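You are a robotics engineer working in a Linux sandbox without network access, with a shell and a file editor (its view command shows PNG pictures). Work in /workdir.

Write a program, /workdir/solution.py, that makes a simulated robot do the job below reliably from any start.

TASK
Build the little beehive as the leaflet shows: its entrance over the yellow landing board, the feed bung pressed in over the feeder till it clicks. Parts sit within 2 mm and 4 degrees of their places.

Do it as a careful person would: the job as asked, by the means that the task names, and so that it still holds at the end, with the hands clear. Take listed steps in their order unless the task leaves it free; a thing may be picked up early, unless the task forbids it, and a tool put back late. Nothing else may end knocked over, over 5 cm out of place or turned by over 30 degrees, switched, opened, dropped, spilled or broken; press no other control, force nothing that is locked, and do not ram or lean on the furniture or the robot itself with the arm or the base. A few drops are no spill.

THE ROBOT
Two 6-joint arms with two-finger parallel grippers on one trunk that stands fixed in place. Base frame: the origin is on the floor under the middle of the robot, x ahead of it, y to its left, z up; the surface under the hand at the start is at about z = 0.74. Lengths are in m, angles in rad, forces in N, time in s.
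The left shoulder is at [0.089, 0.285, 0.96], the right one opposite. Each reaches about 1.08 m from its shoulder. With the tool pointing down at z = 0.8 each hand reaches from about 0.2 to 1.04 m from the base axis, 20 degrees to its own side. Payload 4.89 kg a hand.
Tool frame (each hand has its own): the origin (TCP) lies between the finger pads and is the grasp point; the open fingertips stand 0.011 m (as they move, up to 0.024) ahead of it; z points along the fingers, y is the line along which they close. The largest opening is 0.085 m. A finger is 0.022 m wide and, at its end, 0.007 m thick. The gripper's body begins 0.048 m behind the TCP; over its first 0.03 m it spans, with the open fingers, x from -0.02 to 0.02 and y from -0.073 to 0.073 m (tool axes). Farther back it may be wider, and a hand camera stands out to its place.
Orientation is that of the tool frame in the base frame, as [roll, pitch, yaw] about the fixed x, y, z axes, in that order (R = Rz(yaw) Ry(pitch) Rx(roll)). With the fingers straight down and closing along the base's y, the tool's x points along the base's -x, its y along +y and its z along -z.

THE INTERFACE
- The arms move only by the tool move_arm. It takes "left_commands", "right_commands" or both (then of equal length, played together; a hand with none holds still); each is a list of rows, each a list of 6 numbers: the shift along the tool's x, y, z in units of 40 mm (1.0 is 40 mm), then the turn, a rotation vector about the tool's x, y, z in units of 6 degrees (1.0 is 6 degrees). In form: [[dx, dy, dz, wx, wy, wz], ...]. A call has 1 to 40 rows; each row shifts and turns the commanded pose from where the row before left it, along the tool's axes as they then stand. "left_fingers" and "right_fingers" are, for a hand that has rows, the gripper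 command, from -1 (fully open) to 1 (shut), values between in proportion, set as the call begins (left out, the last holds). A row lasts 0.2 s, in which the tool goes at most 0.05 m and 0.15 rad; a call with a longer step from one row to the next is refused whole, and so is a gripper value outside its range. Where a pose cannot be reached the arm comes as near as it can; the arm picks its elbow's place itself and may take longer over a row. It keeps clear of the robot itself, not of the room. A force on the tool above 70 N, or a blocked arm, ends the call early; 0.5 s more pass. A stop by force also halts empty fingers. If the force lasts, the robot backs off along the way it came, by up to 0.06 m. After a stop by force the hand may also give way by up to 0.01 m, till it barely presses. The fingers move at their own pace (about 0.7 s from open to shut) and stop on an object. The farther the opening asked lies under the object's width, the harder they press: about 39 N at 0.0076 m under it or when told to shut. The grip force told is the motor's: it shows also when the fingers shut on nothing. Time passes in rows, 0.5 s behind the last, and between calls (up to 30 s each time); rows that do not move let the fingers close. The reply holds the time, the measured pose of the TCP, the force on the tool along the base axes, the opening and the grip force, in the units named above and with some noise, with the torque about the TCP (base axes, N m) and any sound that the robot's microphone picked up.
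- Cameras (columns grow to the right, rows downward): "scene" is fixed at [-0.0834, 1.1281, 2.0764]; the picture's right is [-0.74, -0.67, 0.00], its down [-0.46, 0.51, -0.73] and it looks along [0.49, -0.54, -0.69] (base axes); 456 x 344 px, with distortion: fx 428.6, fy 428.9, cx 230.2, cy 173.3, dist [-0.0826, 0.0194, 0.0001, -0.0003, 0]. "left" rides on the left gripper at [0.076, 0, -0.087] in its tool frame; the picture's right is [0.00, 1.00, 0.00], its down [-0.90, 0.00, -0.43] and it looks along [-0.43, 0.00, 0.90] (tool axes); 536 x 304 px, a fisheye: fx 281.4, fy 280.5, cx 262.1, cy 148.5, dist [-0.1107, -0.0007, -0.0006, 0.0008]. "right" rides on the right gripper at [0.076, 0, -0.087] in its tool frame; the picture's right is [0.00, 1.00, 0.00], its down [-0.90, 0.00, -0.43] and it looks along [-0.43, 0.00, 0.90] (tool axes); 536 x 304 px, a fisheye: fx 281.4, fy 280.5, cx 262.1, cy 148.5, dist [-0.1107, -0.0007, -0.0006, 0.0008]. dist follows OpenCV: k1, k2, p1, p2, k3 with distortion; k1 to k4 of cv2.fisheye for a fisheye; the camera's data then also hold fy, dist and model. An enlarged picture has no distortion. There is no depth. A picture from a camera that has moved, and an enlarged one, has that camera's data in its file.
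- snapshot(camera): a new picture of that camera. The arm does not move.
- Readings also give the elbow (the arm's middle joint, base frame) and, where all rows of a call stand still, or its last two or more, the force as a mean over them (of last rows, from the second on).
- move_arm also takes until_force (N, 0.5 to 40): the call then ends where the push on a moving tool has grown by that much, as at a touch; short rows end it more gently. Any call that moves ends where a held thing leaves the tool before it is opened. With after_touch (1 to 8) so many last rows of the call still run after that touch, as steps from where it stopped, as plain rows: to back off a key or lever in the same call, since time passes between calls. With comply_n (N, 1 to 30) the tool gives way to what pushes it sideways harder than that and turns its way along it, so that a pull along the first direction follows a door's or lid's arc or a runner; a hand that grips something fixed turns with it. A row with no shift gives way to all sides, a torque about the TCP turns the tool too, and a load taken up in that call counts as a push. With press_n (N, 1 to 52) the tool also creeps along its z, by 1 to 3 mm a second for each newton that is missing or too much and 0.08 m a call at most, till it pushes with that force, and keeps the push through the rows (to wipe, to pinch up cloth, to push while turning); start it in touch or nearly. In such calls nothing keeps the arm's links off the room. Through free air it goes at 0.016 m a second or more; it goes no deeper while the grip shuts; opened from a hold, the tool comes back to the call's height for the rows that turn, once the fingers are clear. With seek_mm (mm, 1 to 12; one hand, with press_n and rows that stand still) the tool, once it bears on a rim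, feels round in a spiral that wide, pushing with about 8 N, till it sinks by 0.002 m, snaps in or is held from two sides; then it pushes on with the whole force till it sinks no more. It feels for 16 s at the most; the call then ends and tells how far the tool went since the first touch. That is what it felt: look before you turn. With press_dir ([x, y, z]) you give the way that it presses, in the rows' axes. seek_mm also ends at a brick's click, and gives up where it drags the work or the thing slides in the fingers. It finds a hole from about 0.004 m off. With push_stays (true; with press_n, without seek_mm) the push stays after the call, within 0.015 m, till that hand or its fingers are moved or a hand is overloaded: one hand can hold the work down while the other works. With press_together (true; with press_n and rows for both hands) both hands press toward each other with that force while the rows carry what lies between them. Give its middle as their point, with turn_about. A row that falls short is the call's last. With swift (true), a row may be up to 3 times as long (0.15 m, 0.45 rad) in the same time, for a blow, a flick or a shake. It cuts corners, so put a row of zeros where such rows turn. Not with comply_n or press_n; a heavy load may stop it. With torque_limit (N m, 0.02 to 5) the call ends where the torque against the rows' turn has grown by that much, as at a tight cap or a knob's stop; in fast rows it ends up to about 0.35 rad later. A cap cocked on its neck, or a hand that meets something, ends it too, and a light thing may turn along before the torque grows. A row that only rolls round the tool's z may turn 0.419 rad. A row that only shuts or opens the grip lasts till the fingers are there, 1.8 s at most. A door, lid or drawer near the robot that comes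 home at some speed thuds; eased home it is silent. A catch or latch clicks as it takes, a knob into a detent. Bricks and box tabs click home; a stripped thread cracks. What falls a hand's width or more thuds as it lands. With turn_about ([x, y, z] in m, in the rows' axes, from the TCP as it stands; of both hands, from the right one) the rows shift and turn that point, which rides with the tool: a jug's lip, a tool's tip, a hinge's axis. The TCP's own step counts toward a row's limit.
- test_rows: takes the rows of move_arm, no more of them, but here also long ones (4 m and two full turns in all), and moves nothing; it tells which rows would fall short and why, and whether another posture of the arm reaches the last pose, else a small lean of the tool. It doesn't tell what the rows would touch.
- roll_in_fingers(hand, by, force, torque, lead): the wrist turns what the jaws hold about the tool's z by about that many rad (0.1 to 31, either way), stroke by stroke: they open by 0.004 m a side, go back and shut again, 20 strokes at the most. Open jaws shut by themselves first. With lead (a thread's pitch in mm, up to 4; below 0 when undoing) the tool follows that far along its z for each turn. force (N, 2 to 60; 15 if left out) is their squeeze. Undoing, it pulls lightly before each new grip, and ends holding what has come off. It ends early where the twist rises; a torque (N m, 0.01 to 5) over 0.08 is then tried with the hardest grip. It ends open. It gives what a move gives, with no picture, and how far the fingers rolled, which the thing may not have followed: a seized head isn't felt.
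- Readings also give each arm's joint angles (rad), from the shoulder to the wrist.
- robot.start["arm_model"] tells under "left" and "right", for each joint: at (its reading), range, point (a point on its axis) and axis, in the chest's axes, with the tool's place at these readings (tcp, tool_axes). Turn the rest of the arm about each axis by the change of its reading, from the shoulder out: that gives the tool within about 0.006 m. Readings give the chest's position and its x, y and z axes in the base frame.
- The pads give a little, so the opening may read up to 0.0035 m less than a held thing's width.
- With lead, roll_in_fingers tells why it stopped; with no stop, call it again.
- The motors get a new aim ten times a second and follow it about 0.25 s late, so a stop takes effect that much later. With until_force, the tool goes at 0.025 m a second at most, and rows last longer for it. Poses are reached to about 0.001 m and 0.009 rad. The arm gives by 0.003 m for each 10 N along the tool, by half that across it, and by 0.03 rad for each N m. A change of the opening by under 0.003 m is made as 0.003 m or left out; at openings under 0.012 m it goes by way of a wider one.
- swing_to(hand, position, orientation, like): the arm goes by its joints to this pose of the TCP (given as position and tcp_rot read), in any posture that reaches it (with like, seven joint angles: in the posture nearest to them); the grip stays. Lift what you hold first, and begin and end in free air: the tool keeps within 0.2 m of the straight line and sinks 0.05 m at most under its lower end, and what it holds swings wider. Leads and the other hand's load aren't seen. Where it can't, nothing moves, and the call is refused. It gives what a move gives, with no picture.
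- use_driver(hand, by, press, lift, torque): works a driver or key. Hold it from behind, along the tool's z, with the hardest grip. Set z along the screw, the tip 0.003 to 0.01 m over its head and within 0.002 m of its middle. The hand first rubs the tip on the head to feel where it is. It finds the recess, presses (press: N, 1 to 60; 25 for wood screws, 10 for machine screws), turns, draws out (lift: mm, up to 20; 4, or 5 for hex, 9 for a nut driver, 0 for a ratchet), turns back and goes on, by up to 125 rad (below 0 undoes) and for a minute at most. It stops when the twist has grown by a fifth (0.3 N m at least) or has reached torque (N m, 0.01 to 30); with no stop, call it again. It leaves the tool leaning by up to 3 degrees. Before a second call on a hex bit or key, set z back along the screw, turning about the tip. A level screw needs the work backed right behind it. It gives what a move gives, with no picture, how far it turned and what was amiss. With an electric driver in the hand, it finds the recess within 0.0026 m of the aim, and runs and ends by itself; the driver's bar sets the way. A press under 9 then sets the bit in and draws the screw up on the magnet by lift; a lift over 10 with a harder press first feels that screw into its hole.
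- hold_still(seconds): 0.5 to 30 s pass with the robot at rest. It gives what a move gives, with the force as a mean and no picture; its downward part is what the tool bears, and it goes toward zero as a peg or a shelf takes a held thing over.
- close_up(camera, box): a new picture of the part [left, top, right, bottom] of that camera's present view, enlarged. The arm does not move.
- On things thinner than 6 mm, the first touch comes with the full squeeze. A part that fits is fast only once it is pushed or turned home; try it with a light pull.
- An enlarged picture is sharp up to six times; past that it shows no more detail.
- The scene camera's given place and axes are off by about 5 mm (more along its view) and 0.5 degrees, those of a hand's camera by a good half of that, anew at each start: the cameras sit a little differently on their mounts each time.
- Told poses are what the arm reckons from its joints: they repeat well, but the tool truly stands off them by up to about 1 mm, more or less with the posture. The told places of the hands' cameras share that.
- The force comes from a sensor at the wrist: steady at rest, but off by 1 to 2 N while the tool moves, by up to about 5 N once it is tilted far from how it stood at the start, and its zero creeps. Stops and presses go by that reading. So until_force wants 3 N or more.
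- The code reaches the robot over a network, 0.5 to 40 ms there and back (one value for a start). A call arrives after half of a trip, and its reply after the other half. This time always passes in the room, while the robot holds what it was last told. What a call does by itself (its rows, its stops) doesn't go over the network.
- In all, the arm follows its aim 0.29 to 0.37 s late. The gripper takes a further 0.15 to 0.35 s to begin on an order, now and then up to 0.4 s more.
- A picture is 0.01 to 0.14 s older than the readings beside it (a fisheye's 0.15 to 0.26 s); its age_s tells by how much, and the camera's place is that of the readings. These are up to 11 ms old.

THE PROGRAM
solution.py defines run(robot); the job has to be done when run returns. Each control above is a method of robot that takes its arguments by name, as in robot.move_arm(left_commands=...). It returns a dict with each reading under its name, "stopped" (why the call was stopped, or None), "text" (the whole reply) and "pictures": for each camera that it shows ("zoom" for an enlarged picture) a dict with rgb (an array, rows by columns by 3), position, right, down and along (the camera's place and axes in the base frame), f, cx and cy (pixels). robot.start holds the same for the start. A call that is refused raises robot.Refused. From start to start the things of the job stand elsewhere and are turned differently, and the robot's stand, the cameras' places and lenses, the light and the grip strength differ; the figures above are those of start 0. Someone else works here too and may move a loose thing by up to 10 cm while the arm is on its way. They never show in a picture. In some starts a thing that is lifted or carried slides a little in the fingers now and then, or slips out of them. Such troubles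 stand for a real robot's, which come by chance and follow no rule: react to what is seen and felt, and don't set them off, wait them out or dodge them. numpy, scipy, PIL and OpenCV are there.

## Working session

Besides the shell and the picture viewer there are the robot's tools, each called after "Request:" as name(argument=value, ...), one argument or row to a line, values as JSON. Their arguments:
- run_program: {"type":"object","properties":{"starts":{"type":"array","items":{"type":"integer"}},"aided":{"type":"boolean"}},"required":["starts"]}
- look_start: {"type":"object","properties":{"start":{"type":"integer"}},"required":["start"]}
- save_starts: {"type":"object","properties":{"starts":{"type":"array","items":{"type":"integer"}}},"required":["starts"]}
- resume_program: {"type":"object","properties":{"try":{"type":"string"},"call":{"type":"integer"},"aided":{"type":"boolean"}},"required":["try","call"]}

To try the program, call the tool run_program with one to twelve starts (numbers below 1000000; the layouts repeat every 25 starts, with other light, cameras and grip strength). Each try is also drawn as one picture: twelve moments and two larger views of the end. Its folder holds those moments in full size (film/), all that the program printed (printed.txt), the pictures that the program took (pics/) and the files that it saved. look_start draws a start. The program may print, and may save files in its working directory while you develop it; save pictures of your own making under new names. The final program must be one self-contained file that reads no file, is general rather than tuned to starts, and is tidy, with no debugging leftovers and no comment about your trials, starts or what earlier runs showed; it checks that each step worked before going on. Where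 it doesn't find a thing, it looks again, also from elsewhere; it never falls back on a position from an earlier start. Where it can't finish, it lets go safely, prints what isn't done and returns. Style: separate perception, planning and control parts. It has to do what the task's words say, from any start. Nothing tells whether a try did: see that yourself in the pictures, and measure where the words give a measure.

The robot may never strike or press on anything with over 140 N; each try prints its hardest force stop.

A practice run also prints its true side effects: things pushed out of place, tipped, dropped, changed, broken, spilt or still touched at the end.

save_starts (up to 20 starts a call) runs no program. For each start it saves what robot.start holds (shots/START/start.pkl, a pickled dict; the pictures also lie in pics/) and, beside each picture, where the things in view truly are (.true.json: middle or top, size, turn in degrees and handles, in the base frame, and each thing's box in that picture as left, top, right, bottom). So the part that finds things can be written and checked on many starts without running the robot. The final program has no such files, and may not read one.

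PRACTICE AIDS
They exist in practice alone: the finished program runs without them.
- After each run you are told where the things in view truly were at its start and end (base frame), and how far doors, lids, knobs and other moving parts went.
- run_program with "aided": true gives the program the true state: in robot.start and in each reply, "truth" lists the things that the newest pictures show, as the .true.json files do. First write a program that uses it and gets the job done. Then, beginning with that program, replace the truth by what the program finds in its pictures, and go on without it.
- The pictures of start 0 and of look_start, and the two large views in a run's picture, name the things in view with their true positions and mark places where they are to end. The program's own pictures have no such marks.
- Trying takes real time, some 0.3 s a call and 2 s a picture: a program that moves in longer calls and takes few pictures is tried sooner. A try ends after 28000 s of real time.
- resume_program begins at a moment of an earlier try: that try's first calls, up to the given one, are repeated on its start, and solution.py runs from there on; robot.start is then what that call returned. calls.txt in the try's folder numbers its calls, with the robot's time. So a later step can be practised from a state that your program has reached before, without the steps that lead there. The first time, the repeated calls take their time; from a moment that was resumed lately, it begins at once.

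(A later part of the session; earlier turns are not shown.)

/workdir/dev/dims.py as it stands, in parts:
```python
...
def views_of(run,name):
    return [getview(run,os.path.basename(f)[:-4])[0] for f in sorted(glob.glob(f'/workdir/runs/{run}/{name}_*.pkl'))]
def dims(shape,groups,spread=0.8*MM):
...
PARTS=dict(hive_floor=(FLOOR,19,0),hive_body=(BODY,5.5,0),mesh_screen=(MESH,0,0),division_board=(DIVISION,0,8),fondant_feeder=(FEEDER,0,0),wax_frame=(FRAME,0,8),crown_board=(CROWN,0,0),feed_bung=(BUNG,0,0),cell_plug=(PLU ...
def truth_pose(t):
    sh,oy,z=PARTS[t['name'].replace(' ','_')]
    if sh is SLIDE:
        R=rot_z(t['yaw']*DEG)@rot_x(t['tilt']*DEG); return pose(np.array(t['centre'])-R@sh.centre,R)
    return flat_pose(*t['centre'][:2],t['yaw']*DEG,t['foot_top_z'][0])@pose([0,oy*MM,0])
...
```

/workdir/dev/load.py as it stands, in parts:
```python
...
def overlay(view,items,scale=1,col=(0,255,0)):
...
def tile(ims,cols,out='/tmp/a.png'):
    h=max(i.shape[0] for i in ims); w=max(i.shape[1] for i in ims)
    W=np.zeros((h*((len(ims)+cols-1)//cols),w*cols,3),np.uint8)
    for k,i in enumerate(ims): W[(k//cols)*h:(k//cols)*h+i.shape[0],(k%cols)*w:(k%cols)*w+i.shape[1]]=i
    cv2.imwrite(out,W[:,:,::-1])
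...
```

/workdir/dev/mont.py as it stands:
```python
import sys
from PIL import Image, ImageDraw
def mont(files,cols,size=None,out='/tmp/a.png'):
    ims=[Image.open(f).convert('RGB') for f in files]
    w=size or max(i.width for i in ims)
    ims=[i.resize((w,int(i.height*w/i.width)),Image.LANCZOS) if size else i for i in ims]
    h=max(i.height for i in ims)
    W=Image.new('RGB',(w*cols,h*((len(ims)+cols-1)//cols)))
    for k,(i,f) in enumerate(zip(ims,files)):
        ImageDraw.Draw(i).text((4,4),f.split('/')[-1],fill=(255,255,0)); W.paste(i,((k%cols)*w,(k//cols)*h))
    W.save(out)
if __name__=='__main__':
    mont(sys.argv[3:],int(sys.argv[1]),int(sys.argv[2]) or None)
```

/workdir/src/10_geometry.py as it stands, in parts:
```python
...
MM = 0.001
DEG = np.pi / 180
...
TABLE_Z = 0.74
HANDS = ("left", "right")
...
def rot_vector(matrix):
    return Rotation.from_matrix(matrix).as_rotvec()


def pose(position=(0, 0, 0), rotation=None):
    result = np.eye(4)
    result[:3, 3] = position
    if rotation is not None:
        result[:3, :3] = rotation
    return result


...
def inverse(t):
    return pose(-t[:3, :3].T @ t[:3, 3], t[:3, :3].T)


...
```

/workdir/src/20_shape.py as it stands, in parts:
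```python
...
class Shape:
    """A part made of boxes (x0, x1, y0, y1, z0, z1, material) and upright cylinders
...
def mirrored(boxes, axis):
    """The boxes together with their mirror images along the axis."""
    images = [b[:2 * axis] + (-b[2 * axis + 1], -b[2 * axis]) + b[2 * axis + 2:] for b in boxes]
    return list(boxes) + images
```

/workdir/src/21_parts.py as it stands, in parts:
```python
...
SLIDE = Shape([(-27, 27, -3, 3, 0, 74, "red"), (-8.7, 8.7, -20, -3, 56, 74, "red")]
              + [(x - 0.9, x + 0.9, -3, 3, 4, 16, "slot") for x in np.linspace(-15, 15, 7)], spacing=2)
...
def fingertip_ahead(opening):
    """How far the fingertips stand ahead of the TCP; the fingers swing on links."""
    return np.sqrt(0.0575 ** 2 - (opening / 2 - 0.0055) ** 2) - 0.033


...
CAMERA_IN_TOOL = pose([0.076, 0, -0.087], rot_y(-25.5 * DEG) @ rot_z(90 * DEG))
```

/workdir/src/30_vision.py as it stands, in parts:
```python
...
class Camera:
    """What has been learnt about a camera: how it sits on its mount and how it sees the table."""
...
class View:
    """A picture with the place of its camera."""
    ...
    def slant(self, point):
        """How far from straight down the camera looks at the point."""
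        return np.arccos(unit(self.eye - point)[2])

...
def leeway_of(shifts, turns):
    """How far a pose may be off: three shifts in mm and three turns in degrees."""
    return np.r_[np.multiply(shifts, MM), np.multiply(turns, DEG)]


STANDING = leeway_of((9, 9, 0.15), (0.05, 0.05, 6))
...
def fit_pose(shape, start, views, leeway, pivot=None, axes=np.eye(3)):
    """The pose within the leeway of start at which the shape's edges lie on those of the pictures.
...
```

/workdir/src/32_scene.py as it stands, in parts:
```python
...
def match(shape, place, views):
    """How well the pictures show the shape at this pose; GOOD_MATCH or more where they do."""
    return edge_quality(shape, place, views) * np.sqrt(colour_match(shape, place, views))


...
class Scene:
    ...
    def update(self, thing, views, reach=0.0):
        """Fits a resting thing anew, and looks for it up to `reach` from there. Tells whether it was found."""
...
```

```bash
cd /workdir/runs/012_start0 && ls | head -80 && cat printed.txt && tail -45 moves.txt | cut -c1-260
```

```text
calls.txt
f001.jpg
f001.pkl
f002.jpg
f002.pkl
f003.jpg
f003.pkl
f004.jpg
f004.pkl
f005.jpg
f005.pkl
f006.jpg
f006.pkl
f007.jpg
f007.pkl
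f008.jpg
f008.pkl
f009.jpg
f009.pkl
film
film.png
moves.txt
pics
printed.txt
solution.py
cams [ 0.6  1.2  6.2  0.2 -0.1  0. ] [ 0.8  1.5  5.   0.2 -0.1  0.2] 16 real 89
site [0.72 0.08] -90.00000000000001
shift feeder left to [0.845 0.325] cost 0.5
  #1 update feeder q0.33 d[-0.1 -0.5 -0.2] r[-0.  0. -0.]
  #2 held 0.51/0.51 feeder q0.51 d[-0.8 -0.3  1.9] r[-0.2 -0.3 -0.1]
shift floor left to [0.72 0.08] cost 1.9
  #3 update floor q0.56 d[ 0.6 -0.3 -0.2] r[ 0.  -0.  -0.2]
  #4 held 0.48/0.48 floor q0.48 d[ 0.6 -0.5  0.2] r[-0.3  0.1 -0.3]
STEP mesh screen right tilt 0 cost 0.8 t=118.0
  #5 update mesh screen q0.57 d[0.8 0.9 0.1] r[ 0.  -0.  -0.1]
  #6 held 0.63/0.62 mesh screen q0.63 d[-0.8  1.  -2.3] r[-0.1  0.3  0.1]
  #7 update floor q0.54 d[-0.6  3.7  0.2] r[-0.   0.   0.2]
  lowered: over 2.6 of 6, off [-0.1  0.5] F [-0.2  0.3  0.8]
  #8 held 0.61/0.61 mesh screen q0.61 d[-0.3  0.3 -0.1] r[-0.  -0.3  0. ]
  #9 update floor q0.52 d[-0.2 -0.1  0.1] r[ 0.   0.  -0.1]
  lowered: over 2.6 of 6, off [-0.5 -0.4] F [-0.5  0.4  0.9]
  lowered: over 2.4 of 6, off [-0.4 -0.7] F [-0.4  0.1  1.7]
  lowered: over 2.3 of 6, off [0.8 0.3] F [ 0.1 -0.1  1.3]
  lowered: over 2.3 of 6, off [ 0.7 -1.1] F [-0.2  0.4  1.2]
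  lowered: over 2.4 of 6, off [0.1 1.1] F [-0.5 -0.1  1.3]
  lowered: over 5.9 of 6, off [-1.2 -1.2] F [-0.5 -0.1 -0.3]
  lowered: over 5.5 of 6, off [1.1 1.2] F [-0.5  0.3 -0.4]
  lowered: over 2.3 of 6, off [-1.2  1.5] F [0.  1.  1.5]
  lowered: over 6.7 of 6, off [ 1.6 -1.2] F [-0.9 -0.3  0.6]
Trying again: the mesh screen doesn't go in
Traceback (most recent call last):
  File "solution.py", line 1777, in run
    Builder(robot).build()
    ~~~~~~~~~~~~~~~~~~~~^^
  File "solution.py", line 1694, in build
    self.persist(lambda: self.do_step(step))
    ~~~~~~~~~~~~^^^^^^^^^^^^^^^^^^^^^^^^^^^^
  File "solution.py", line 1702, in persist
    if action():
       ~~~~~~^^
  File "solution.py", line 1694, in <lambda>
    self.persist(lambda: self.do_step(step))
                         ~~~~~~~~~~~~^^^^^^
  File "solution.py", line 1766, in do_step
    goal = self.skills.fit_in(move, step, host)
  File "solution.py", line 1644, in fit_in
    raise Mishap(f"the {step.kind.name} doesn't go in")
<run_path>.Mishap: the mesh screen doesn't go in
151.8 right 1 {} [0.7202, 0.1099, 0.7956] F [-0.6, 0.1, -0.2] [-0.07, -0.11, 0.0] w 0.0048 35.9 None []
152.7 right 1 {} [0.7204, 0.1098, 0.7916] F [-0.5, 0.5, -0.1] [-0.08, -0.06, 0.0] w 0.0048 35.9 None []
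153.6 right 1 {} [0.7211, 0.1091, 0.7906] F [-0.5, 0.4, -0.2] [-0.07, -0.07, 0.01] w 0.0048 36.0 None []
155.1 right 4 {'until_force': 5.0} [0.7208, 0.1088, 0.7845] F [-0.5, 0.4, 0.9] [-0.07, -0.09, 0.01] w 0.0048 36.3 stopped in row 4 (right hand): the force on the tool changed by as much as was asked; the commanded pose now lies on the row's line, as far along 
156.2 right 2 {} [0.7207, 0.109, 0.7927] F [-0.7, 0.3, -0.9] [-0.06, -0.12, -0.01] w 0.0048 36.5 None []
157.1 right 1 {} [0.7201, 0.1081, 0.7952] F [-0.3, 0.3, -0.5] [-0.05, -0.04, 0.02] w 0.0048 36.3 None []
158.0 right 1 {} [0.7202, 0.1081, 0.7921] F [-0.5, 0.4, -0.3] [-0.09, -0.06, 0.0] w 0.0048 36.5 None []
158.9 right 1 {} [0.7208, 0.1088, 0.7903] F [-0.4, 0.1, -0.2] [-0.01, -0.05, 0.02] w 0.0048 36.2 None []
160.5 right 4 {'until_force': 5.0} [0.7209, 0.1089, 0.7843] F [-0.4, 0.1, 1.7] [-0.01, -0.02, 0.01] w 0.0048 37.2 stopped in row 4 (right hand): the force on the tool changed by as much as was asked; the commanded pose now lies on the row's line, as far along 
161.7 right 2 {} [0.7202, 0.1083, 0.7923] F [-0.1, 0.2, -0.6] [-0.06, -0.02, -0.01] w 0.0048 36.0 None []
162.6 right 1 {} [0.7205, 0.11, 0.7956] F [0.1, 0.4, -0.5] [-0.06, 0.01, 0.0] w 0.0048 36.7 None []
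163.5 right 1 {} [0.7207, 0.1113, 0.7922] F [-0.7, 0.1, -0.3] [-0.02, -0.11, 0.0] w 0.0048 36.3 None []
164.4 right 1 {} [0.7201, 0.1103, 0.7904] F [-0.4, 0.3, -0.2] [-0.06, -0.06, 0.0] w 0.0048 36.5 None []
165.8 right 4 {'until_force': 5.0} [0.7201, 0.1102, 0.7842] F [0.1, -0.1, 1.3] [0.02, 0.0, 0.01] w 0.0048 36.1 stopped in row 4 (right hand): the force on the tool changed by as much as was asked; the commanded pose now lies on the row's line, as far along as 
167.0 right 2 {} [0.72, 0.1104, 0.7927] F [-0.8, -0.1, -0.3] [-0.01, -0.11, -0.01] w 0.0048 36.4 None []
167.9 right 1 {} [0.7212, 0.109, 0.7955] F [-0.7, 0.4, -0.5] [-0.08, -0.1, 0.0] w 0.0048 36.1 None []
168.8 right 1 {} [0.7214, 0.109, 0.7923] F [-0.8, 0.4, -0.4] [-0.08, -0.11, 0.0] w 0.0048 36.4 None []
169.7 right 1 {} [0.7215, 0.11, 0.7902] F [-0.6, 0.4, -0.2] [-0.09, -0.11, 0.0] w 0.0048 35.8 None []
171.2 right 4 {'until_force': 5.0} [0.7213, 0.11, 0.7842] F [-0.2, 0.4, 1.2] [-0.11, -0.04, -0.01] w 0.0048 36.6 stopped in row 4 (right hand): the force on the tool changed by as much as was asked; the commanded pose now lies on the row's line, as far along a
172.3 right 2 {} [0.7213, 0.11, 0.7929] F [-0.5, 0.3, -0.7] [-0.05, -0.08, 0.0] w 0.0048 36.1 None []
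173.2 right 1 {} [0.719, 0.1093, 0.795] F [-0.4, 0.4, -0.4] [-0.07, -0.07, 0.0] w 0.0048 36.4 None []
174.1 right 1 {} [0.7204, 0.1092, 0.7931] F [-0.5, 0.4, -0.5] [-0.07, -0.07, 0.0] w 0.0048 36.5 None []
175.1 right 1 {} [0.7191, 0.1093, 0.7899] F [-0.2, 0.4, -0.2] [-0.05, -0.04, 0.0] w 0.0048 36.8 None []
176.4 right 4 {'until_force': 5.0} [0.7195, 0.1094, 0.7843] F [-0.5, -0.1, 1.3] [-0.03, -0.13, 0.0] w 0.0048 36.5 stopped in row 4 (right hand): the force on the tool changed by as much as was asked; the commanded pose now lies on the row's line, as far along 
177.6 right 2 {} [0.7192, 0.1094, 0.7927] F [-0.5, 0.4, -0.5] [-0.06, -0.05, -0.01] w 0.0048 36.8 None []
178.5 right 1 {} [0.7219, 0.1079, 0.7951] F [-0.5, 0.2, -0.4] [-0.07, -0.06, 0.02] w 0.0048 36.2 None []
179.4 right 1 {} [0.722, 0.1077, 0.7927] F [-0.4, 0.5, -0.4] [-0.11, -0.06, -0.01] w 0.0048 36.5 None []
180.3 right 1 {} [0.721, 0.1073, 0.7903] F [-0.2, 0.2, 0.1] [-0.04, -0.04, -0.01] w 0.0048 36.4 None []
181.7 right 4 {'until_force': 5.0} [0.7214, 0.1081, 0.7878] F [-0.5, -0.1, -0.3] [-0.01, -0.07, 0.0] w 0.0048 36.1 stopped in row 4 (right hand): the force on the tool changed by as much as was asked; the commanded pose now lies on the row's line, as far along
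182.8 right 2 {} [0.7213, 0.1078, 0.7932] F [-0.5, -0.1, -0.3] [-0.01, -0.08, -0.01] w 0.0048 36.3 None []
183.7 right 1 {} [0.7187, 0.1106, 0.7944] F [-0.5, 0.2, -0.1] [-0.04, -0.06, 0.02] w 0.0048 35.9 None []
184.6 right 1 {} [0.7188, 0.1109, 0.7924] F [-0.3, 0.2, -0.2] [-0.04, -0.06, 0.01] w 0.0048 35.9 None []
185.5 right 1 {} [0.7189, 0.1106, 0.7902] F [-0.4, 0.2, 0.0] [-0.05, -0.05, 0.02] w 0.0048 36.4 None []
186.8 right 4 {'until_force': 5.0} [0.7192, 0.1106, 0.7874] F [-0.5, 0.3, -0.4] [-0.06, -0.1, 0.01] w 0.0048 36.2 stopped in row 4 (right hand): the force on the tool changed by as much as was asked; the commanded pose now lies on the row's line, as far along 
188.0 right 2 {} [0.719, 0.1106, 0.7937] F [-0.2, 0.4, -0.4] [-0.07, -0.05, -0.01] w 0.0048 35.9 None []
188.9 right 1 {} [0.719, 0.1083, 0.7941] F [-0.5, 0.1, -0.1] [-0.02, -0.09, -0.02] w 0.0048 36.0 None []
189.8 right 1 {} [0.7192, 0.1082, 0.7932] F [-0.4, 0.3, 0.1] [-0.07, -0.08, -0.01] w 0.0048 36.0 None []
190.7 right 1 {} [0.7192, 0.1084, 0.7899] F [-0.5, 0.2, 0.0] [-0.08, -0.06, 0.0] w 0.0048 36.1 None []
192.2 right 4 {'until_force': 5.0} [0.7189, 0.1083, 0.7842] F [0.0, 1.0, 1.5] [-0.08, -0.06, -0.02] w 0.0048 36.1 stopped in row 4 (right hand): the force on the tool changed by as much as was asked; the commanded pose now lies on the row's line, as far along 
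193.4 right 2 {} [0.7189, 0.1082, 0.7924] F [-0.6, 0.5, -0.4] [-0.07, -0.09, -0.01] w 0.0048 36.6 None []
194.3 right 1 {} [0.7212, 0.1105, 0.7953] F [-0.7, 0.4, -0.2] [-0.07, -0.1, -0.01] w 0.0048 36.8 None []
195.2 right 1 {} [0.722, 0.1109, 0.7926] F [-0.5, 0.3, 0.3] [-0.08, -0.08, 0.01] w 0.0048 35.7 None []
196.1 right 1 {} [0.722, 0.111, 0.7903] F [-0.8, 0.0, 0.0] [-0.03, -0.11, 0.01] w 0.0048 36.0 None []
197.3 right 4 {'until_force': 5.0} [0.7214, 0.1109, 0.7886] F [-0.9, -0.3, 0.6] [-0.04, 0.0, -0.06] w 0.0048 35.9 stopped in row 3 (right hand): the force on the tool changed by as much as was asked; the commanded pose now lies on the row's line, as far along 
198.2 right 1 {} [0.7216, 0.1108, 0.7928] F [-0.5, 0.4, -0.4] [-0.06, -0.05, 0.0] w 0.0048 36.0 None []
```

View /workdir/runs/012_start0/film.png

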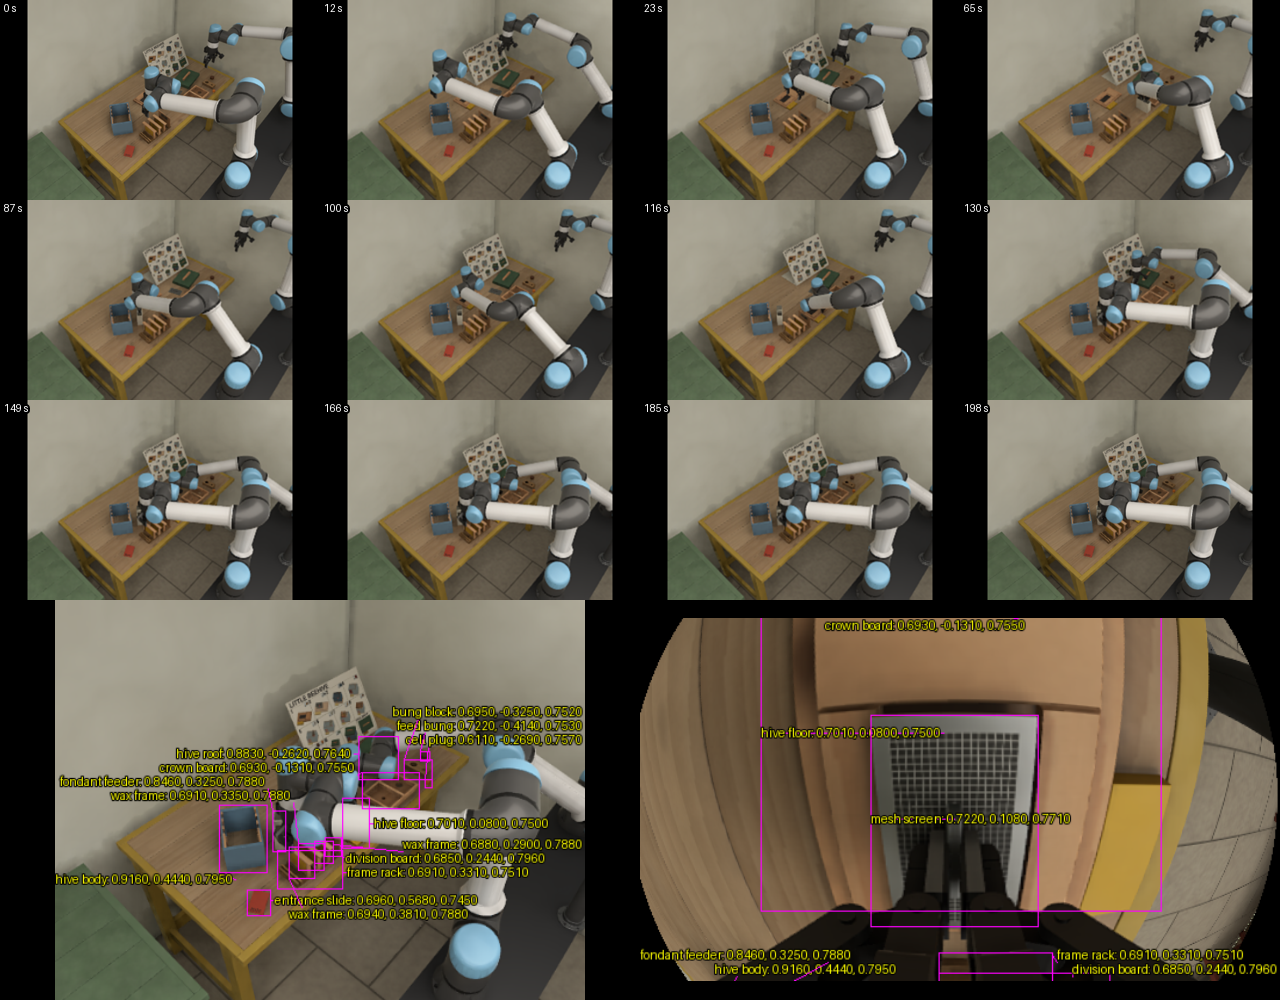

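```bash
cd /workdir/dev && cat >> load.py <<'EOF'
KINDS={k.name:k for k in list(globals().values()) if isinstance(k,Kind)}
class _Boxes(Shape):
    def __init__(s,low,high): s.low,s.high=low,high
def getfit(run,n):
    d=pickle.load(open(glob.glob(f'/workdir/runs/{run}*/f{n:03d}.pkl')[0],'rb'))
    c=Camera(); c.mount=d['mount']; c.table_tone=d['tone']
    v=View.__new__(View); v.__dict__.update({k:d[k] for k in 'told focal middle model dist rgb hand tool opening'.split()}); v.source=c; v._gradients={}
    v.hidden=[(_Boxes(l,h),p) for b,l,h,p in d['hidden']]
    return v,KINDS[d['kind']],d['before'],d['after']
EOF
cat > z.py <<'EOF'
from load import *
run=sys.argv[1]
for n in map(int,sys.argv[2:]):
    v,k,b,a=getfit(run,n)
    p=fit_pose(k.shape,a,[v],leeway_of((4,4,6),(1,1,1)))
    print(n,k.name,v.hand,v.model,v.rgb.shape,'dist',round(np.linalg.norm(v.eye-a[:3,3]),3),'z',(p[2,3]-TABLE_Z).round(4),'d',((p-a)[:3,3]/MM).round(1),(rot_vector(p[:3,:3]@a[:3,:3].T)/DEG).round(2),round(match(k.shape,a,[v]),2),round(match(k.shape,p,[v]),2))
EOF
python3 z.py 012 1 2 3 4 5 6 7 8 9; python3 mont.py 2 640 ../runs/012_start0/f00[5-8].jpg; grep -h -A6 '"mesh screen"' ../shots/0/pics/000_scene.true.json | head -30; python3 -c "
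import json
for t in json.load(open('/workdir/shots/0/pics/000_scene.true.json'))['things']: print(t)"
```

```text
1 feeder left fisheye (304, 536, 3) dist 0.302 z -0.0027 d [ 0.1  0.1 -2.6] [-0.47 -0.03 -0.02] 0.33 0.36
2 feeder left fisheye (304, 536, 3) dist 0.2 z 0.0237 d [ 0. -0. -0.] [-0.01 -0.02  0.01] 0.51 0.51
3 floor left fisheye (304, 536, 3) dist 0.266 z -0.0009 d [ 0.1 -0.2 -0.6] [-0.14 -0.12  0.02] 0.56 0.56
4 floor left fisheye (304, 536, 3) dist 0.145 z 0.0239 d [0. 0. 0.] [-0.01 -0.04  0.03] 0.48 0.48
5 mesh screen right fisheye (304, 536, 3) dist 0.23 z 0.0018 d [-0.3 -0.1  1.5] [-0.01  0.02 -0.02] 0.57 0.62
6 mesh screen right None (536, 536, 3) dist 0.133 z 0.0315 d [-0.  -0.   0.1] [ 0.02 -0.03  0.02] 0.63 0.62
7 floor right None (536, 536, 3) dist 0.151 z 0.0005 d [ 0.1 -0.3  0.3] [0.02 0.27 0.02] 0.54 0.55
8 mesh screen right None (536, 536, 3) dist 0.133 z 0.0299 d [-0.  0. -0.] [ 0.02 -0.03  0.  ] 0.61 0.61
9 floor right None (536, 536, 3) dist 0.149 z 0.0004 d [ 0.1 -0.2  0.2] [0.14 0.51 0.02] 0.52 0.51
{"time_s": 0.0, "things": [{"name": "hive floor", "centre": [0.947, 0.124, 0.75], "size": [0.194, 0.172, 0.02], "yaw": -86.0, "tilt": 0, "foot_top_z": [0.74, 0.76], "box": [181, 156, 202, 183]}, {"name": "mesh screen", "centre": [0.851, -0.079, 0.749], "size": [0.1, 0.056, 0.018], "yaw": -163.0, "tilt": 0, "foot_top_z": [0.74, 0.758], "box": [256, 155, 267, 164]}, {"name": "hive body", "centre": [0.916, 0.444, 0.795], "size": [0.194, 0.145, 0.11], "yaw": 144.0, "tilt": 0, "foot_top_z": [0.74, 0.85], "box": [141, 176, 182, 234]}, {"name": "entrance slide", "centre": [0.696, 0.568, 0.745], "size": [0.054, 0.023, 0.074], "yaw": 27.0, "tilt": 73, "foot_top_z": [0.723, 0.767], "box": [165, 249, 185, 271]}, {"name": "division board", "centre": [0.685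, 0.244, 0.796], "size": [0.006, 0.108, 0.097], "yaw": -94.0, "tilt": 0, "foot_top_z": [0.748, 0.845], "box": [225, 189, 246, 220]}, {"name": "wax frame", "centre": [0.694, 0.381, 0.788], "size": [0.018, 0.121, 0.081], "yaw": -94.0, "tilt": 0, "foot_top_z": [0.748, 0.829], "box": [197, 208, 223, 239]}, {"name": "wax frame", "centre": [0.691, 0.335, 0.788], "size": [0.018, 0.121, 0.081], "yaw": -94.0, "tilt": 0, "foot_top_z": [0.748, 0.829], "box": [207, 202, 231, 232]}, {"name": "wax frame", "centre": [0.688, 0.29, 0.788], "size": [0.018, 0.121, 0.081], "yaw": -94.0, "tilt": 0, "foot_top_z": [0.748, 0.829], "box": [215, 196, 239, 226]}, {"name": "fondant feeder", "centre": [0.682, 0.034, 0.788], "size": [0.038, 0.104, 0.096], "yaw": 93.0, "tilt": 0, "foot_top_z": [0.74, 0.836]}, {"name": "crown board", "centre": [0.693, -0.131, 0.755], "size": [0.194, 0.134, 0.03], "yaw": -89.0, "tilt": 0, "foot_top_z": [0.74, 0.77], "box": [267, 146, 313, 170]}, {"name": "cell plug", "centre": [0.611, -0.269, 0.757], "size": [0.022, 0.022, 0.035], "yaw": -145.0, "tilt": 0, "foot_top_z": [0.74, 0.775], "box": [318, 154, 324, 161]}, {"name": "hive roof", "centre": [0.883, -0.262, 0.764], "size": [0.212, 0.152, 0.048], "yaw": -79.0, "tilt": 0, "foot_top_z": [0.74, 0.788], "box": [253, 117, 296, 154]}, {"name": "feed bung", "centre": [0.722, -0.414, 0.753], "size": [0.036, 0.036, 0.027], "yaw": -74.0, "tilt": 0, "foot_top_z": [0.74, 0.767], "box": [314, 130, 322, 138]}, {"name": "frame rack", "centre": [0.691, 0.331, 0.751], "size": [0.214, 0.1, 0.022], "yaw": -94.0, "tilt": 0, "foot_top_z": [0.74, 0.762], "box": [191, 215, 247, 248]}, {"name": "bung block", "centre": [0.695, -0.325, 0.752], "size": [0.048, 0.1, 0.024], "yaw": -90.0, "tilt": 0, "foot_top_z": [0.74, 0.764], "box": [300, 137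, 324, 154]}]}
{'name': 'hive floor', 'centre': [0.947, 0.124, 0.75], 'size': [0.194, 0.172, 0.02], 'yaw': -86.0, 'tilt': 0, 'foot_top_z': [0.74, 0.76], 'box': [181, 156, 202, 183]}
{'name': 'mesh screen', 'centre': [0.851, -0.079, 0.749], 'size': [0.1, 0.056, 0.018], 'yaw': -163.0, 'tilt': 0, 'foot_top_z': [0.74, 0.758], 'box': [256, 155, 267, 164]}
{'name': 'hive body', 'centre': [0.916, 0.444, 0.795], 'size': [0.194, 0.145, 0.11], 'yaw': 144.0, 'tilt': 0, 'foot_top_z': [0.74, 0.85], 'box': [141, 176, 182, 234]}
{'name': 'entrance slide', 'centre': [0.696, 0.568, 0.745], 'size': [0.054, 0.023, 0.074], 'yaw': 27.0, 'tilt': 73, 'foot_top_z': [0.723, 0.767], 'box': [165, 249, 185, 271]}
{'name': 'division board', 'centre': [0.685, 0.244, 0.796], 'size': [0.006, 0.108, 0.097], 'yaw': -94.0, 'tilt': 0, 'foot_top_z': [0.748, 0.845], 'box': [225, 189, 246, 220]}
{'name': 'wax frame', 'centre': [0.694, 0.381, 0.788], 'size': [0.018, 0.121, 0.081], 'yaw': -94.0, 'tilt': 0, 'foot_top_z': [0.748, 0.829], 'box': [197, 208, 223, 239]}
{'name': 'wax frame', 'centre': [0.691, 0.335, 0.788], 'size': [0.018, 0.121, 0.081], 'yaw': -94.0, 'tilt': 0, 'foot_top_z': [0.748, 0.829], 'box': [207, 202, 231, 232]}
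{'name': 'wax frame', 'centre': [0.688, 0.29, 0.788], 'size': [0.018, 0.121, 0.081], 'yaw': -94.0, 'tilt': 0, 'foot_top_z': [0.748, 0.829], 'box': [215, 196, 239, 226]}
{'name': 'fondant feeder', 'centre': [0.682, 0.034, 0.788], 'size': [0.038, 0.104, 0.096], 'yaw': 93.0, 'tilt': 0, 'foot_top_z': [0.74, 0.836]}
{'name': 'crown board', 'centre': [0.693, -0.131, 0.755], 'size': [0.194, 0.134, 0.03], 'yaw': -89.0, 'tilt': 0, 'foot_top_z': [0.74, 0.77], 'box': [267, 146, 313, 170]}
{'name': 'cell plug', 'centre': [0.611, -0.269, 0.757], 'size': [0.022, 0.022, 0.035], 'yaw': -145.0, 'tilt': 0, 'foot_top_z': [0.74, 0.775], 'box': [318, 154, 324, 161]}
{'name': 'hive roof', 'centre': [0.883, -0.262, 0.764], 'size': [0.212, 0.152, 0.048], 'yaw': -79.0, 'tilt': 0, 'foot_top_z': [0.74, 0.788], 'box': [253, 117, 296, 154]}
{'name': 'feed bung', 'centre': [0.722, -0.414, 0.753], 'size': [0.036, 0.036, 0.027], 'yaw': -74.0, 'tilt': 0, 'foot_top_z': [0.74, 0.767], 'box': [314, 130, 322, 138]}
{'name': 'frame rack', 'centre': [0.691, 0.331, 0.751], 'size': [0.214, 0.1, 0.022], 'yaw': -94.0, 'tilt': 0, 'foot_top_z': [0.74, 0.762], 'box': [191, 215, 247, 248]}
{'name': 'bung block', 'centre': [0.695, -0.325, 0.752], 'size': [0.048, 0.1, 0.024], 'yaw': -90.0, 'tilt': 0, 'foot_top_z': [0.74, 0.764], 'box': [300, 137, 324, 154]}
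```

View /tmp/a.png

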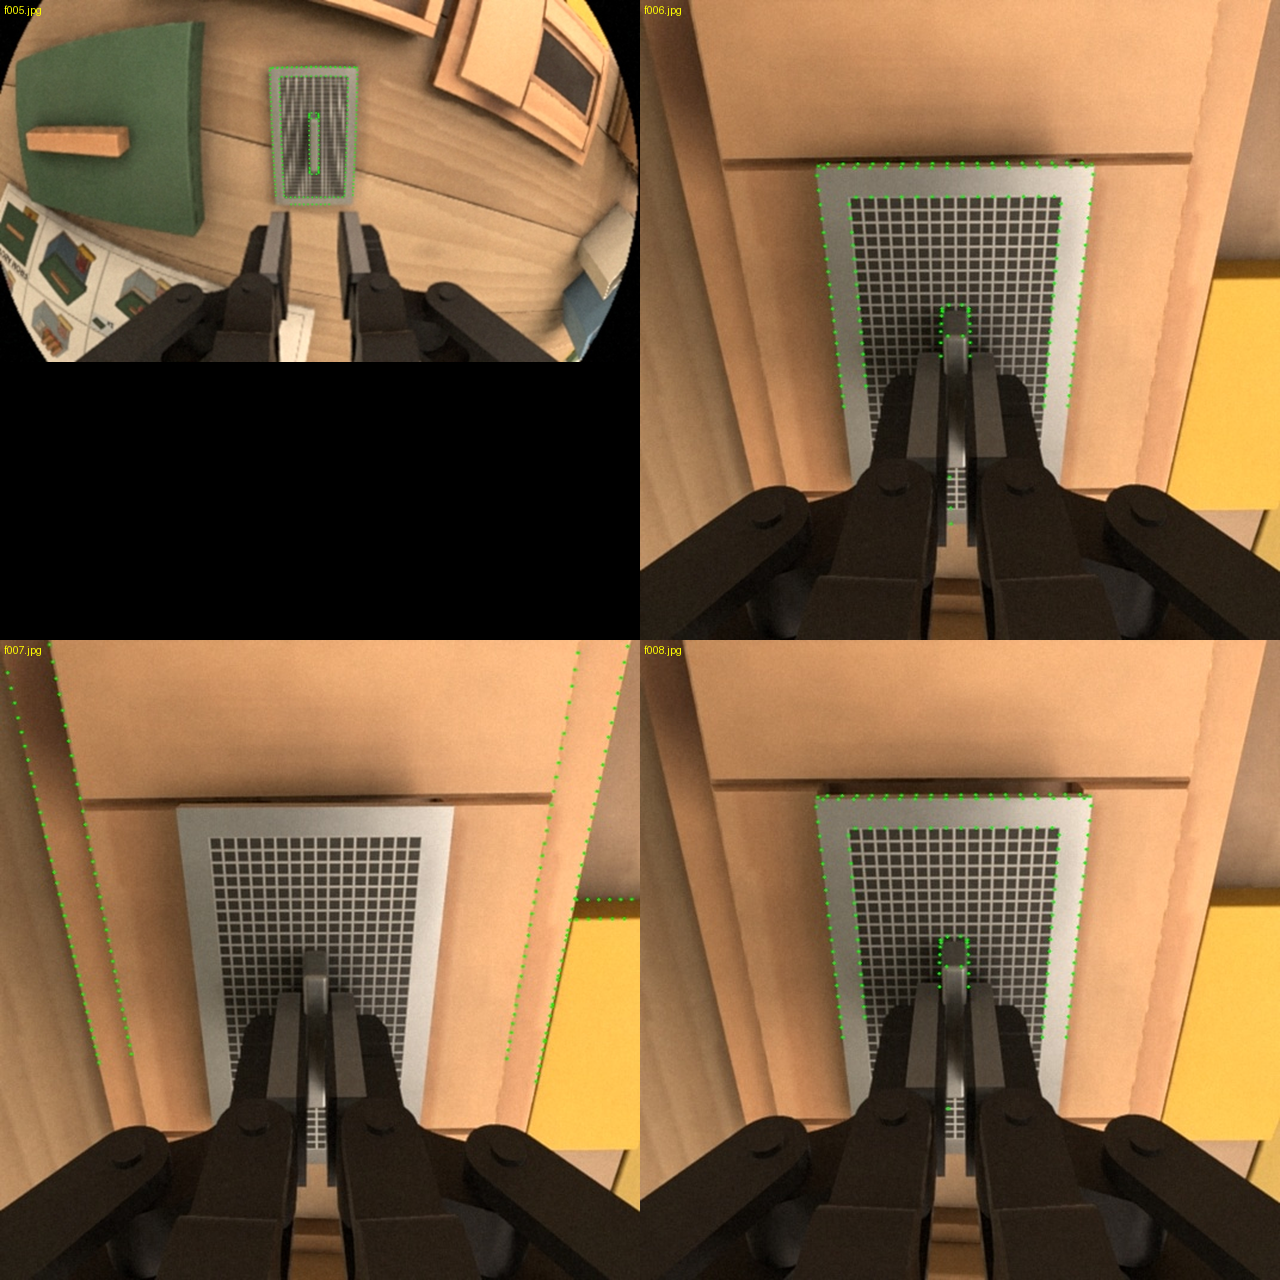

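```bash
cd /workdir/dev && cat dims.py; ls ../runs; for d in ../runs/0*; do echo $d $(ls $d | grep pkl | tr '\n' ' ' | cut -c1-400); done
```

```text
from load import *
def views_of(run,name):
    return [getview(run,os.path.basename(f)[:-4])[0] for f in sorted(glob.glob(f'/workdir/runs/{run}/{name}_*.pkl'))]
def dims(shape,groups,spread=0.8*MM):
    keys={}; rows=[]
    for T,vs in groups:
        for v in vs:
            e=EdgeProfiles(v,shape,T,3*MM)
            tg,w,s=e.pull(np.zeros(len(e.points)),spread)
            for _ in range(3): tg,w,s=e.pull(tg,spread*0.7)
            J=[((v.project(apply(T,e.points+d))-e.pixels)*e.normals).sum(1)/0.01 for d in np.eye(3)*1e-5]
            for i,(p,t) in enumerate(zip(e.points,e.tangents)):
                r={}
                circ=[c for c in [c for c,_ in shape.cylinders]+shape.holes if abs(np.hypot(*(p[:2]-c[:2]))-c[2])<1e-6 and c[3]-1e-6<p[2]<c[4]+1e-6]
                if circ:
                    c=circ[0]; o=(p[:2]-c[:2])/c[2]; n=round(c[2]/MM,1)
                    r={('r',n):J[0][i]*o[0]+J[1][i]*o[1],('cx',n):J[0][i],('cy',n):J[1][i]}
                    if abs(t[2])<0.5: r[('z',round(p[2]/MM,1))]=J[2][i]
                else:
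                    for a in range(3):
                        if abs(t[a])<0.5: r[('xyz'[a],round(p[a]/MM,1))]=J[a][i]
                for k in r: keys.setdefault(k,len(keys))
                rows.append((r,tg[i],w[i]**2/e.scale**2*1e6))
    A=np.zeros((len(rows),len(keys))); b=np.array([r[1] for r in rows]); w=np.array([r[2] for r in rows])
    for i,r in enumerate(rows):
        for k,v in r[0].items(): A[i,keys[k]]=v
    N=(A.T*w)@A+np.eye(len(keys))*0.3; x=np.linalg.solve(N,(A.T*w)@b); sd=np.sqrt(np.diag(np.linalg.inv(N)))
    for ax in ('x','y','z','r','cx','cy'):
        l=[f"{k[1]:g}{x[i]:+.1f}{'?' if sd[i]>0.35 else ''}" for k,i in sorted(keys.items()) if k[0]==ax and sd[i]<0.9]
        if l: print('  ',ax,' '.join(l))
PARTS=dict(hive_floor=(FLOOR,19,0),hive_body=(BODY,5.5,0),mesh_screen=(MESH,0,0),division_board=(DIVISION,0,8),fondant_feeder=(FEEDER,0,0),wax_frame=(FRAME,0,8),crown_board=(CROWN,0,0),feed_bung=(BUNG,0,0),cell_plug=(PLUG,0,0),hive_roof=(ROOF,0,0),entrance_slide=(SLIDE,0,0))
def truth_pose(t):
    sh,oy,z=PARTS[t['name'].replace(' ','_')]
    if sh is SLIDE:
        R=rot_z(t['yaw']*DEG)@rot_x(t['tilt']*DEG); return pose(np.array(t['centre'])-R@sh.centre,R)
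    return flat_pose(*t['centre'][:2],t['yaw']*DEG,t['foot_top_z'][0])@pose([0,oy*MM,0])
if __name__=='__main__':
    ims=[]
    for n in sys.argv[1:] or PARTS:
        sh=PARTS[n][0]; G=[]
        for run in ('006_start21','005_start4'):
            vs=views_of(run,n); T0=truth_pose(vs[0].truth)
            T,s=fit_pose(sh,T0,vs,ANY_WAY if sh is SLIDE else STANDING); G.append((T,vs))
            print(n,round(s,2),((T-T0)[:3,3]/MM).round(1),(rot_vector(T[:3,:3]@T0[:3,:3].T)/DEG).round(1))
        dims(sh,G)
        ims+=[overlay(v,[(sh,G[0][0])]) for v in G[0][1][1:4]]
    tile(ims,3)
003_start0
004_start0
005_start4
006_start21
007_start21
008_start21
009_start21
010_start15
010_start17
010_start19
010_start3
010_start5
010_start6
011_start15
011_start17
011_start19
011_start5
012_start0
../runs/003_start0 full.pkl z.pkl zs.pkl
../runs/004_start0 full.pkl p0.pkl p1.pkl p10.pkl p11.pkl p2.pkl p3.pkl p4.pkl p5.pkl p6.pkl p7.pkl p8.pkl p9.pkl
../runs/005_start4 cal.pkl cell_plug_0.pkl cell_plug_1.pkl cell_plug_2.pkl cell_plug_3.pkl cell_plug_4.pkl cell_plug_5.pkl crown_board_0.pkl crown_board_1.pkl crown_board_2.pkl crown_board_3.pkl crown_board_4.pkl crown_board_5.pkl division_board_0.pkl division_board_1.pkl division_board_2.pkl division_board_3.pkl division_board_4.pkl division_board_5.pkl entrance_slide_0.pkl entrance_slide_1.pkl entrance_slide_2.pkl
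../runs/006_start21 cal.pkl cell_plug_0.pkl cell_plug_1.pkl cell_plug_2.pkl cell_plug_3.pkl crown_board_0.pkl crown_board_1.pkl crown_board_2.pkl crown_board_3.pkl crown_board_4.pkl crown_board_5.pkl division_board_0.pkl division_board_1.pkl division_board_2.pkl division_board_3.pkl division_board_4.pkl division_board_5.pkl entrance_slide_0.pkl entrance_slide_1.pkl entrance_slide_2.pkl entrance_slide_3.pkl entrance_s
../runs/007_start21
../runs/008_start21
../runs/009_start21
../runs/010_start15 data.pkl
../runs/010_start17 data.pkl
../runs/010_start19 data.pkl
../runs/010_start3 data.pkl
../runs/010_start5 data.pkl
../runs/010_start6 data.pkl
../runs/011_start15 data.pkl
../runs/011_start17 data.pkl
../runs/011_start19 data.pkl
../runs/011_start5 data.pkl
../runs/012_start0 f001.pkl f002.pkl f003.pkl f004.pkl f005.pkl f006.pkl f007.pkl f008.pkl f009.pkl
```

```bash
cd /workdir/dev && cat > dims2.py <<'EOF'
from dims import *
ims=[]
for n in sys.argv[1:] or PARTS:
    sh=PARTS[n][0]; G=[]
    for run in ('006_start21','005_start4'):
        vs=views_of(run,n); T0=truth_pose(vs[0].truth)
        T=fit_pose(sh,T0,vs,leeway_of((7,7,5),(8,5,8)) if sh is SLIDE else STANDING); G.append((T,vs))
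        zs=[(fit_pose(sh,T,[v],leeway_of((3,3,5),(.05,.05,1)))-T)[2,3]/MM for v in vs]
        print(n,((T-T0)[:3,3]/MM).round(1),'free z',np.round(zs,1),'slant',[int(v.slant(T[:3,3])/DEG) for v in vs],'d',[int(np.linalg.norm(v.eye-T[:3,3])/MM) for v in vs])
    dims(sh,G)
    ims+=[overlay(v,[(sh,G[0][0])]) for v in G[0][1][1:4]]
tile(ims,3)
EOF
python3 dims2.py
```

```text
hive_floor [-0.7  0.2 -0.4] free z [-0.2 -0.3 -0.6 -0.1  0.3 -0.1  0.1] slant [10, 46, 27, 28, 49, 20, 22] d [258, 325, 295, 298, 342, 264, 267]
hive_floor [-0.5 -0.8 -0.8] free z [-0.  -0.7] slant [46, 43] d [332, 306]
   x -97+0.0 -91.5-0.3 -84+0.3 -77-0.2 -70-0.1 -7.5-0.4 18-0.2 25.5+0.2 84-0.2 97+0.2
   y -105-0.3 -67-0.2 -54+0.3 -29.2-0.1 -22-0.1 22-0.3 29.2+0.4 54-0.1 67-0.1
   z 0+0.2 14-0.2 20-0.0
hive_body [-0.7  0.3  0.1] free z [ 0.1 -0.3 -0.3 -0.2  0.  -0.1  0.3  0.1] slant [12, 41, 25, 42, 24, 40, 17, 15] d [306, 289, 303, 294, 298, 286, 306, 302]
hive_body [-0.3 -0.3  0.2] free z [-0.4 -0.2  0.1  0.3 -0.3] slant [41, 38, 36, 21, 19] d [295, 303, 295, 310, 307]
   x -97+0.2 -85-0.0 -83.6-0.2 -77.3-0.3 -71.5+0.1 -71.3-0.1 -67.5-0.2 -52.5-0.0 -35.5+0.1 -31.5-0.3 -27.7-0.5 -21.7-0.5 -16.5+0.0 -15.4-0.1 0.5+0.1 19.5+0.1 30.4-1.3 34.2-0.6 41.8-0.9 45.6-0.6 85+0.1 97+0.0
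   y -78-0.1 -74-0.0 -67-0.1 -61.5+0.2 -55+0.1 -51+0.4 51-0.3 55-0.0 61.5-0.1 67+0.1
   z 0+0.3 7-0.0? 16-0.1 50+0.0 51+0.5? 95+0.3 104+0.3 110-0.0
mesh_screen [-0.7 -0.1  1.4] free z [1.1 0.4 0.6 1.  0.2 0.6] slant [7, 48, 49, 49, 24, 24] d [259, 337, 336, 337, 299, 299]
mesh_screen [-1.3 -0.5  0.9] free z [ 1.2  1.3  0.8 -0.4  0.  -0. ] slant [4, 48, 43, 43, 24, 24] d [306, 342, 301, 303, 304, 305]
   x -50-0.2 -44+0.4 -19+0.0 19+0.1 44-0.4 50+0.1
   y -28-0.2 -22+0.3 -3+0.1 3+0.0 22-0.3 28+0.2
   z 0+0.3 4+0.4 18-0.2
division_board [-0.6  0.1  0.2] free z [3.9 1.5 0.7 0.5 1.5 1.2] slant [6, 42, 42, 42, 20, 20] d [260, 285, 285, 284, 256, 256]
division_board [-0.8 -0.2 -0.3] free z [7.  2.3 0.7 0.4 1.6 1.7] slant [3, 42, 38, 38, 21, 21] d [306, 290, 293, 294, 302, 302]
   x -3-0.2 3+0.2
   y -54-0.2 -34-0.1 -29+0.1 -3-0.2 3+0.1 29-0.1 34+0.0 54+0.2
   z 0+1.1 62+0.2 65.9+0.1 70.1+0.1 73.9+0.1 78.1+0.1 81.9+0.1 86.1+0.2 90+0.1 97+0.1
fondant_feeder [-0.6  0.3 -1.5] free z [-0.1 -1.1 -0.7 -0.5 -0.3 -0.1] slant [6, 42, 42, 42, 21, 21] d [261, 285, 287, 285, 297, 297]
fondant_feeder [-0.3 -0.4 -1.6] free z [-0.3 -0.5 -1.1 -0.5 -0.5 -0.4] slant [3, 42, 37, 37, 20, 20] d [308, 292, 294, 294, 304, 303]
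   x -19+0.1 -17.5+0.2? -16+0.1 16+0.0 17.5-0.1? 19-0.0
   y -52+0.1 -50.5-0.1? -49-0.0 -3+0.1 3-0.0 49-0.0 52+0.1
   z 3+0.2 76+1.3 96-0.2
wax_frame [-1.  -0.3  0.3] free z [ 0.6  2.1 -0.3  0.3  0.2  0.4] slant [6, 43, 43, 43, 22, 22] d [252, 278, 280, 279, 287, 288]
wax_frame [-0.2  0.1 -0.1] free z [ 1.4  2.1 -0.2 -0.3  0.4  0.3] slant [4, 43, 39, 39, 21, 21] d [298, 285, 288, 287, 294, 294]
   x -9-0.2 -7.5-0.3 -1+0.2 1+0.4 7.5+0.2 9+0.1
   y -60.5-0.1 -48+0.1 -42-0.0 42+0.0 48-0.1 60.5+0.2
   z 0+1.6 6+0.3 73+0.0 81-0.1
crown_board [-1.1 -0.8  0.2] free z [ 0.1 -0.4  0.1 -0.1  0.  -0.1] slant [7, 47, 47, 47, 24, 23] d [277, 272, 273, 272, 277, 276]
crown_board [-1.2 -0.2  0.1] free z [ 0.5  0.5 -0.2 -0.8  0.2  0.2] slant [4, 47, 42, 42, 23, 23] d [276, 311, 312, 310, 275, 276]
   x -97-0.0 -88+0.0 0-0.1 12+0.1 88+0.2 97+0.0
   y -67-0.1 -58-0.1 58-0.0 67+0.1
   z 4+0.3 10+0.9 30-0.1
   r 7.2-0.2 14.3-0.1
   cx 7.2-0.0 14.3+0.0
   cy 7.2+0.1 14.3+0.1
feed_bung [-1.3 -0.5  0.2] free z [-3.6 -0.9 -0.6 -1.2] slant [7, 52, 50, 52] d [235, 230, 221, 229]
feed_bung [-1.  -0.5 -0.2] free z [-2.2 -0.9 -2.4 -2.7 -2.9 -3. ] slant [4, 48, 42, 42, 23, 23] d [274, 351, 310, 310, 273, 274]
   z 0+0.5 11+0.2 26.7-0.2
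   r 14-0.1 17.8-0.2
   cx 14-0.0 17.8+0.0
   cy 14+0.2 17.8+0.0
cell_plug [-0.3 -0.4  0.2] free z [-1.6 -2.1 -2.6 -2.2] slant [7, 52, 52, 52] d [267, 342, 341, 341]
cell_plug [-1.5 -0.3  0.3] free z [-0.9 -2.1 -2.8 -3.4 -2.9 -2.9] slant [4, 47, 42, 42, 23, 23] d [277, 312, 313, 312, 277, 276]
   z 0+0.9 8+0.4 17.5+0.9 34.8-0.1
   r 4.6-0.2 6.8+0.0 10.8-0.1
   cx 4.6-0.3 6.8+0.0 10.8-0.0
   cy 4.6+0.1 6.8+0.0 10.8+0.0
hive_roof [-0.8 -1.  -0.4] free z [-1.  -1.  -1.1 -1.  -1.2] slant [46, 46, 46, 22, 23] d [280, 278, 280, 285, 285]
hive_roof [-1.3 -0.5 -0.8] free z [-0.6 -0.6 -0.7 -0.6] slant [45, 41, 41, 22] d [318, 318, 319, 284]
   x -106+0.3 -60+0.3 60+0.1 106-0.2
   y -76+0.1 -7-0.2 7+0.4 76-0.5
   z 0+1.3 30+0.0 48+0.5
entrance_slide [-0.9  0.3 -0. ] free z [ 0.   0.8  0.1 -1.1 -0.7 -0.6] slant [7, 47, 45, 52, 25, 30] d [292, 317, 307, 350, 295, 312]
entrance_slide [-1.2  0.3 -0.9] free z [ 1.5  1.2  1.  -0.6  0.5  0. ] slant [5, 48, 41, 48, 27, 32] d [247, 275, 267, 304, 251, 266]
   x -27-0.1 -15.9+0.0 -14.1-0.1 -10.9+0.0 -9.1-0.1 -8.7+0.5 -5.9+0.0 -4.1-0.1 -0.9+0.0 0.9-0.0 4.1+0.1 5.9-0.0 8.7-0.3 9.1+0.1 10.9-0.0 14.1+0.1 15.9-0.0 27+0.1
   y -20+0.2? -3+0.1 3-0.0
   z 0+0.1 74-0.1
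```

```bash
cd /workdir/dev && cat > fing.py <<'EOF'
from load import *
ims=[]
def pads(opening):
    half,tip=opening/2/MM,fingertip_ahead(opening)/MM
    return Shape(mirrored([(-11,11,half,half+7.5,tip-38,tip,'hand')],1),spacing=2)
for s in (0,3,7):
    st=pickle.load(open(f'/workdir/shots/{s}/start.pkl','rb'))
    for h in HANDS[:1]:
        tool=pose(st[h+'_position'],Rotation.from_euler('xyz',st[h+'_tcp_rot']).as_matrix())
        v=View(st['pictures'][h],Camera(),h,tool,st[h+'_opening'])
        print((inverse(tool)@v.told)[:3,3]/MM, rot_vector((inverse(CAMERA_IN_TOOL)@inverse(tool)@v.told)[:3,:3])/DEG)
        im=overlay(v,[(pads(v.opening),tool)],5); raw=overlay(v,[],5)
        ims+=[np.hstack([i[750:1400,500:950] for i in (im,raw)]+[i[750:1400,1700:2150] for i in (im,)])]
tile(ims[:2],1)
EOF
python3 fing.py
```

```text
[ 76.60034214   0.41588186 -87.10077282] [-0.02991407 -0.02388313 -0.04290098]
[ 76.3747879    0.22705033 -87.04757447] [ 0.00676101  0.0654082  -0.08664211]
[ 76.20015662   0.40435854 -86.8998425 ] [-0.05031478 -0.05524716  0.0165438 ]
```

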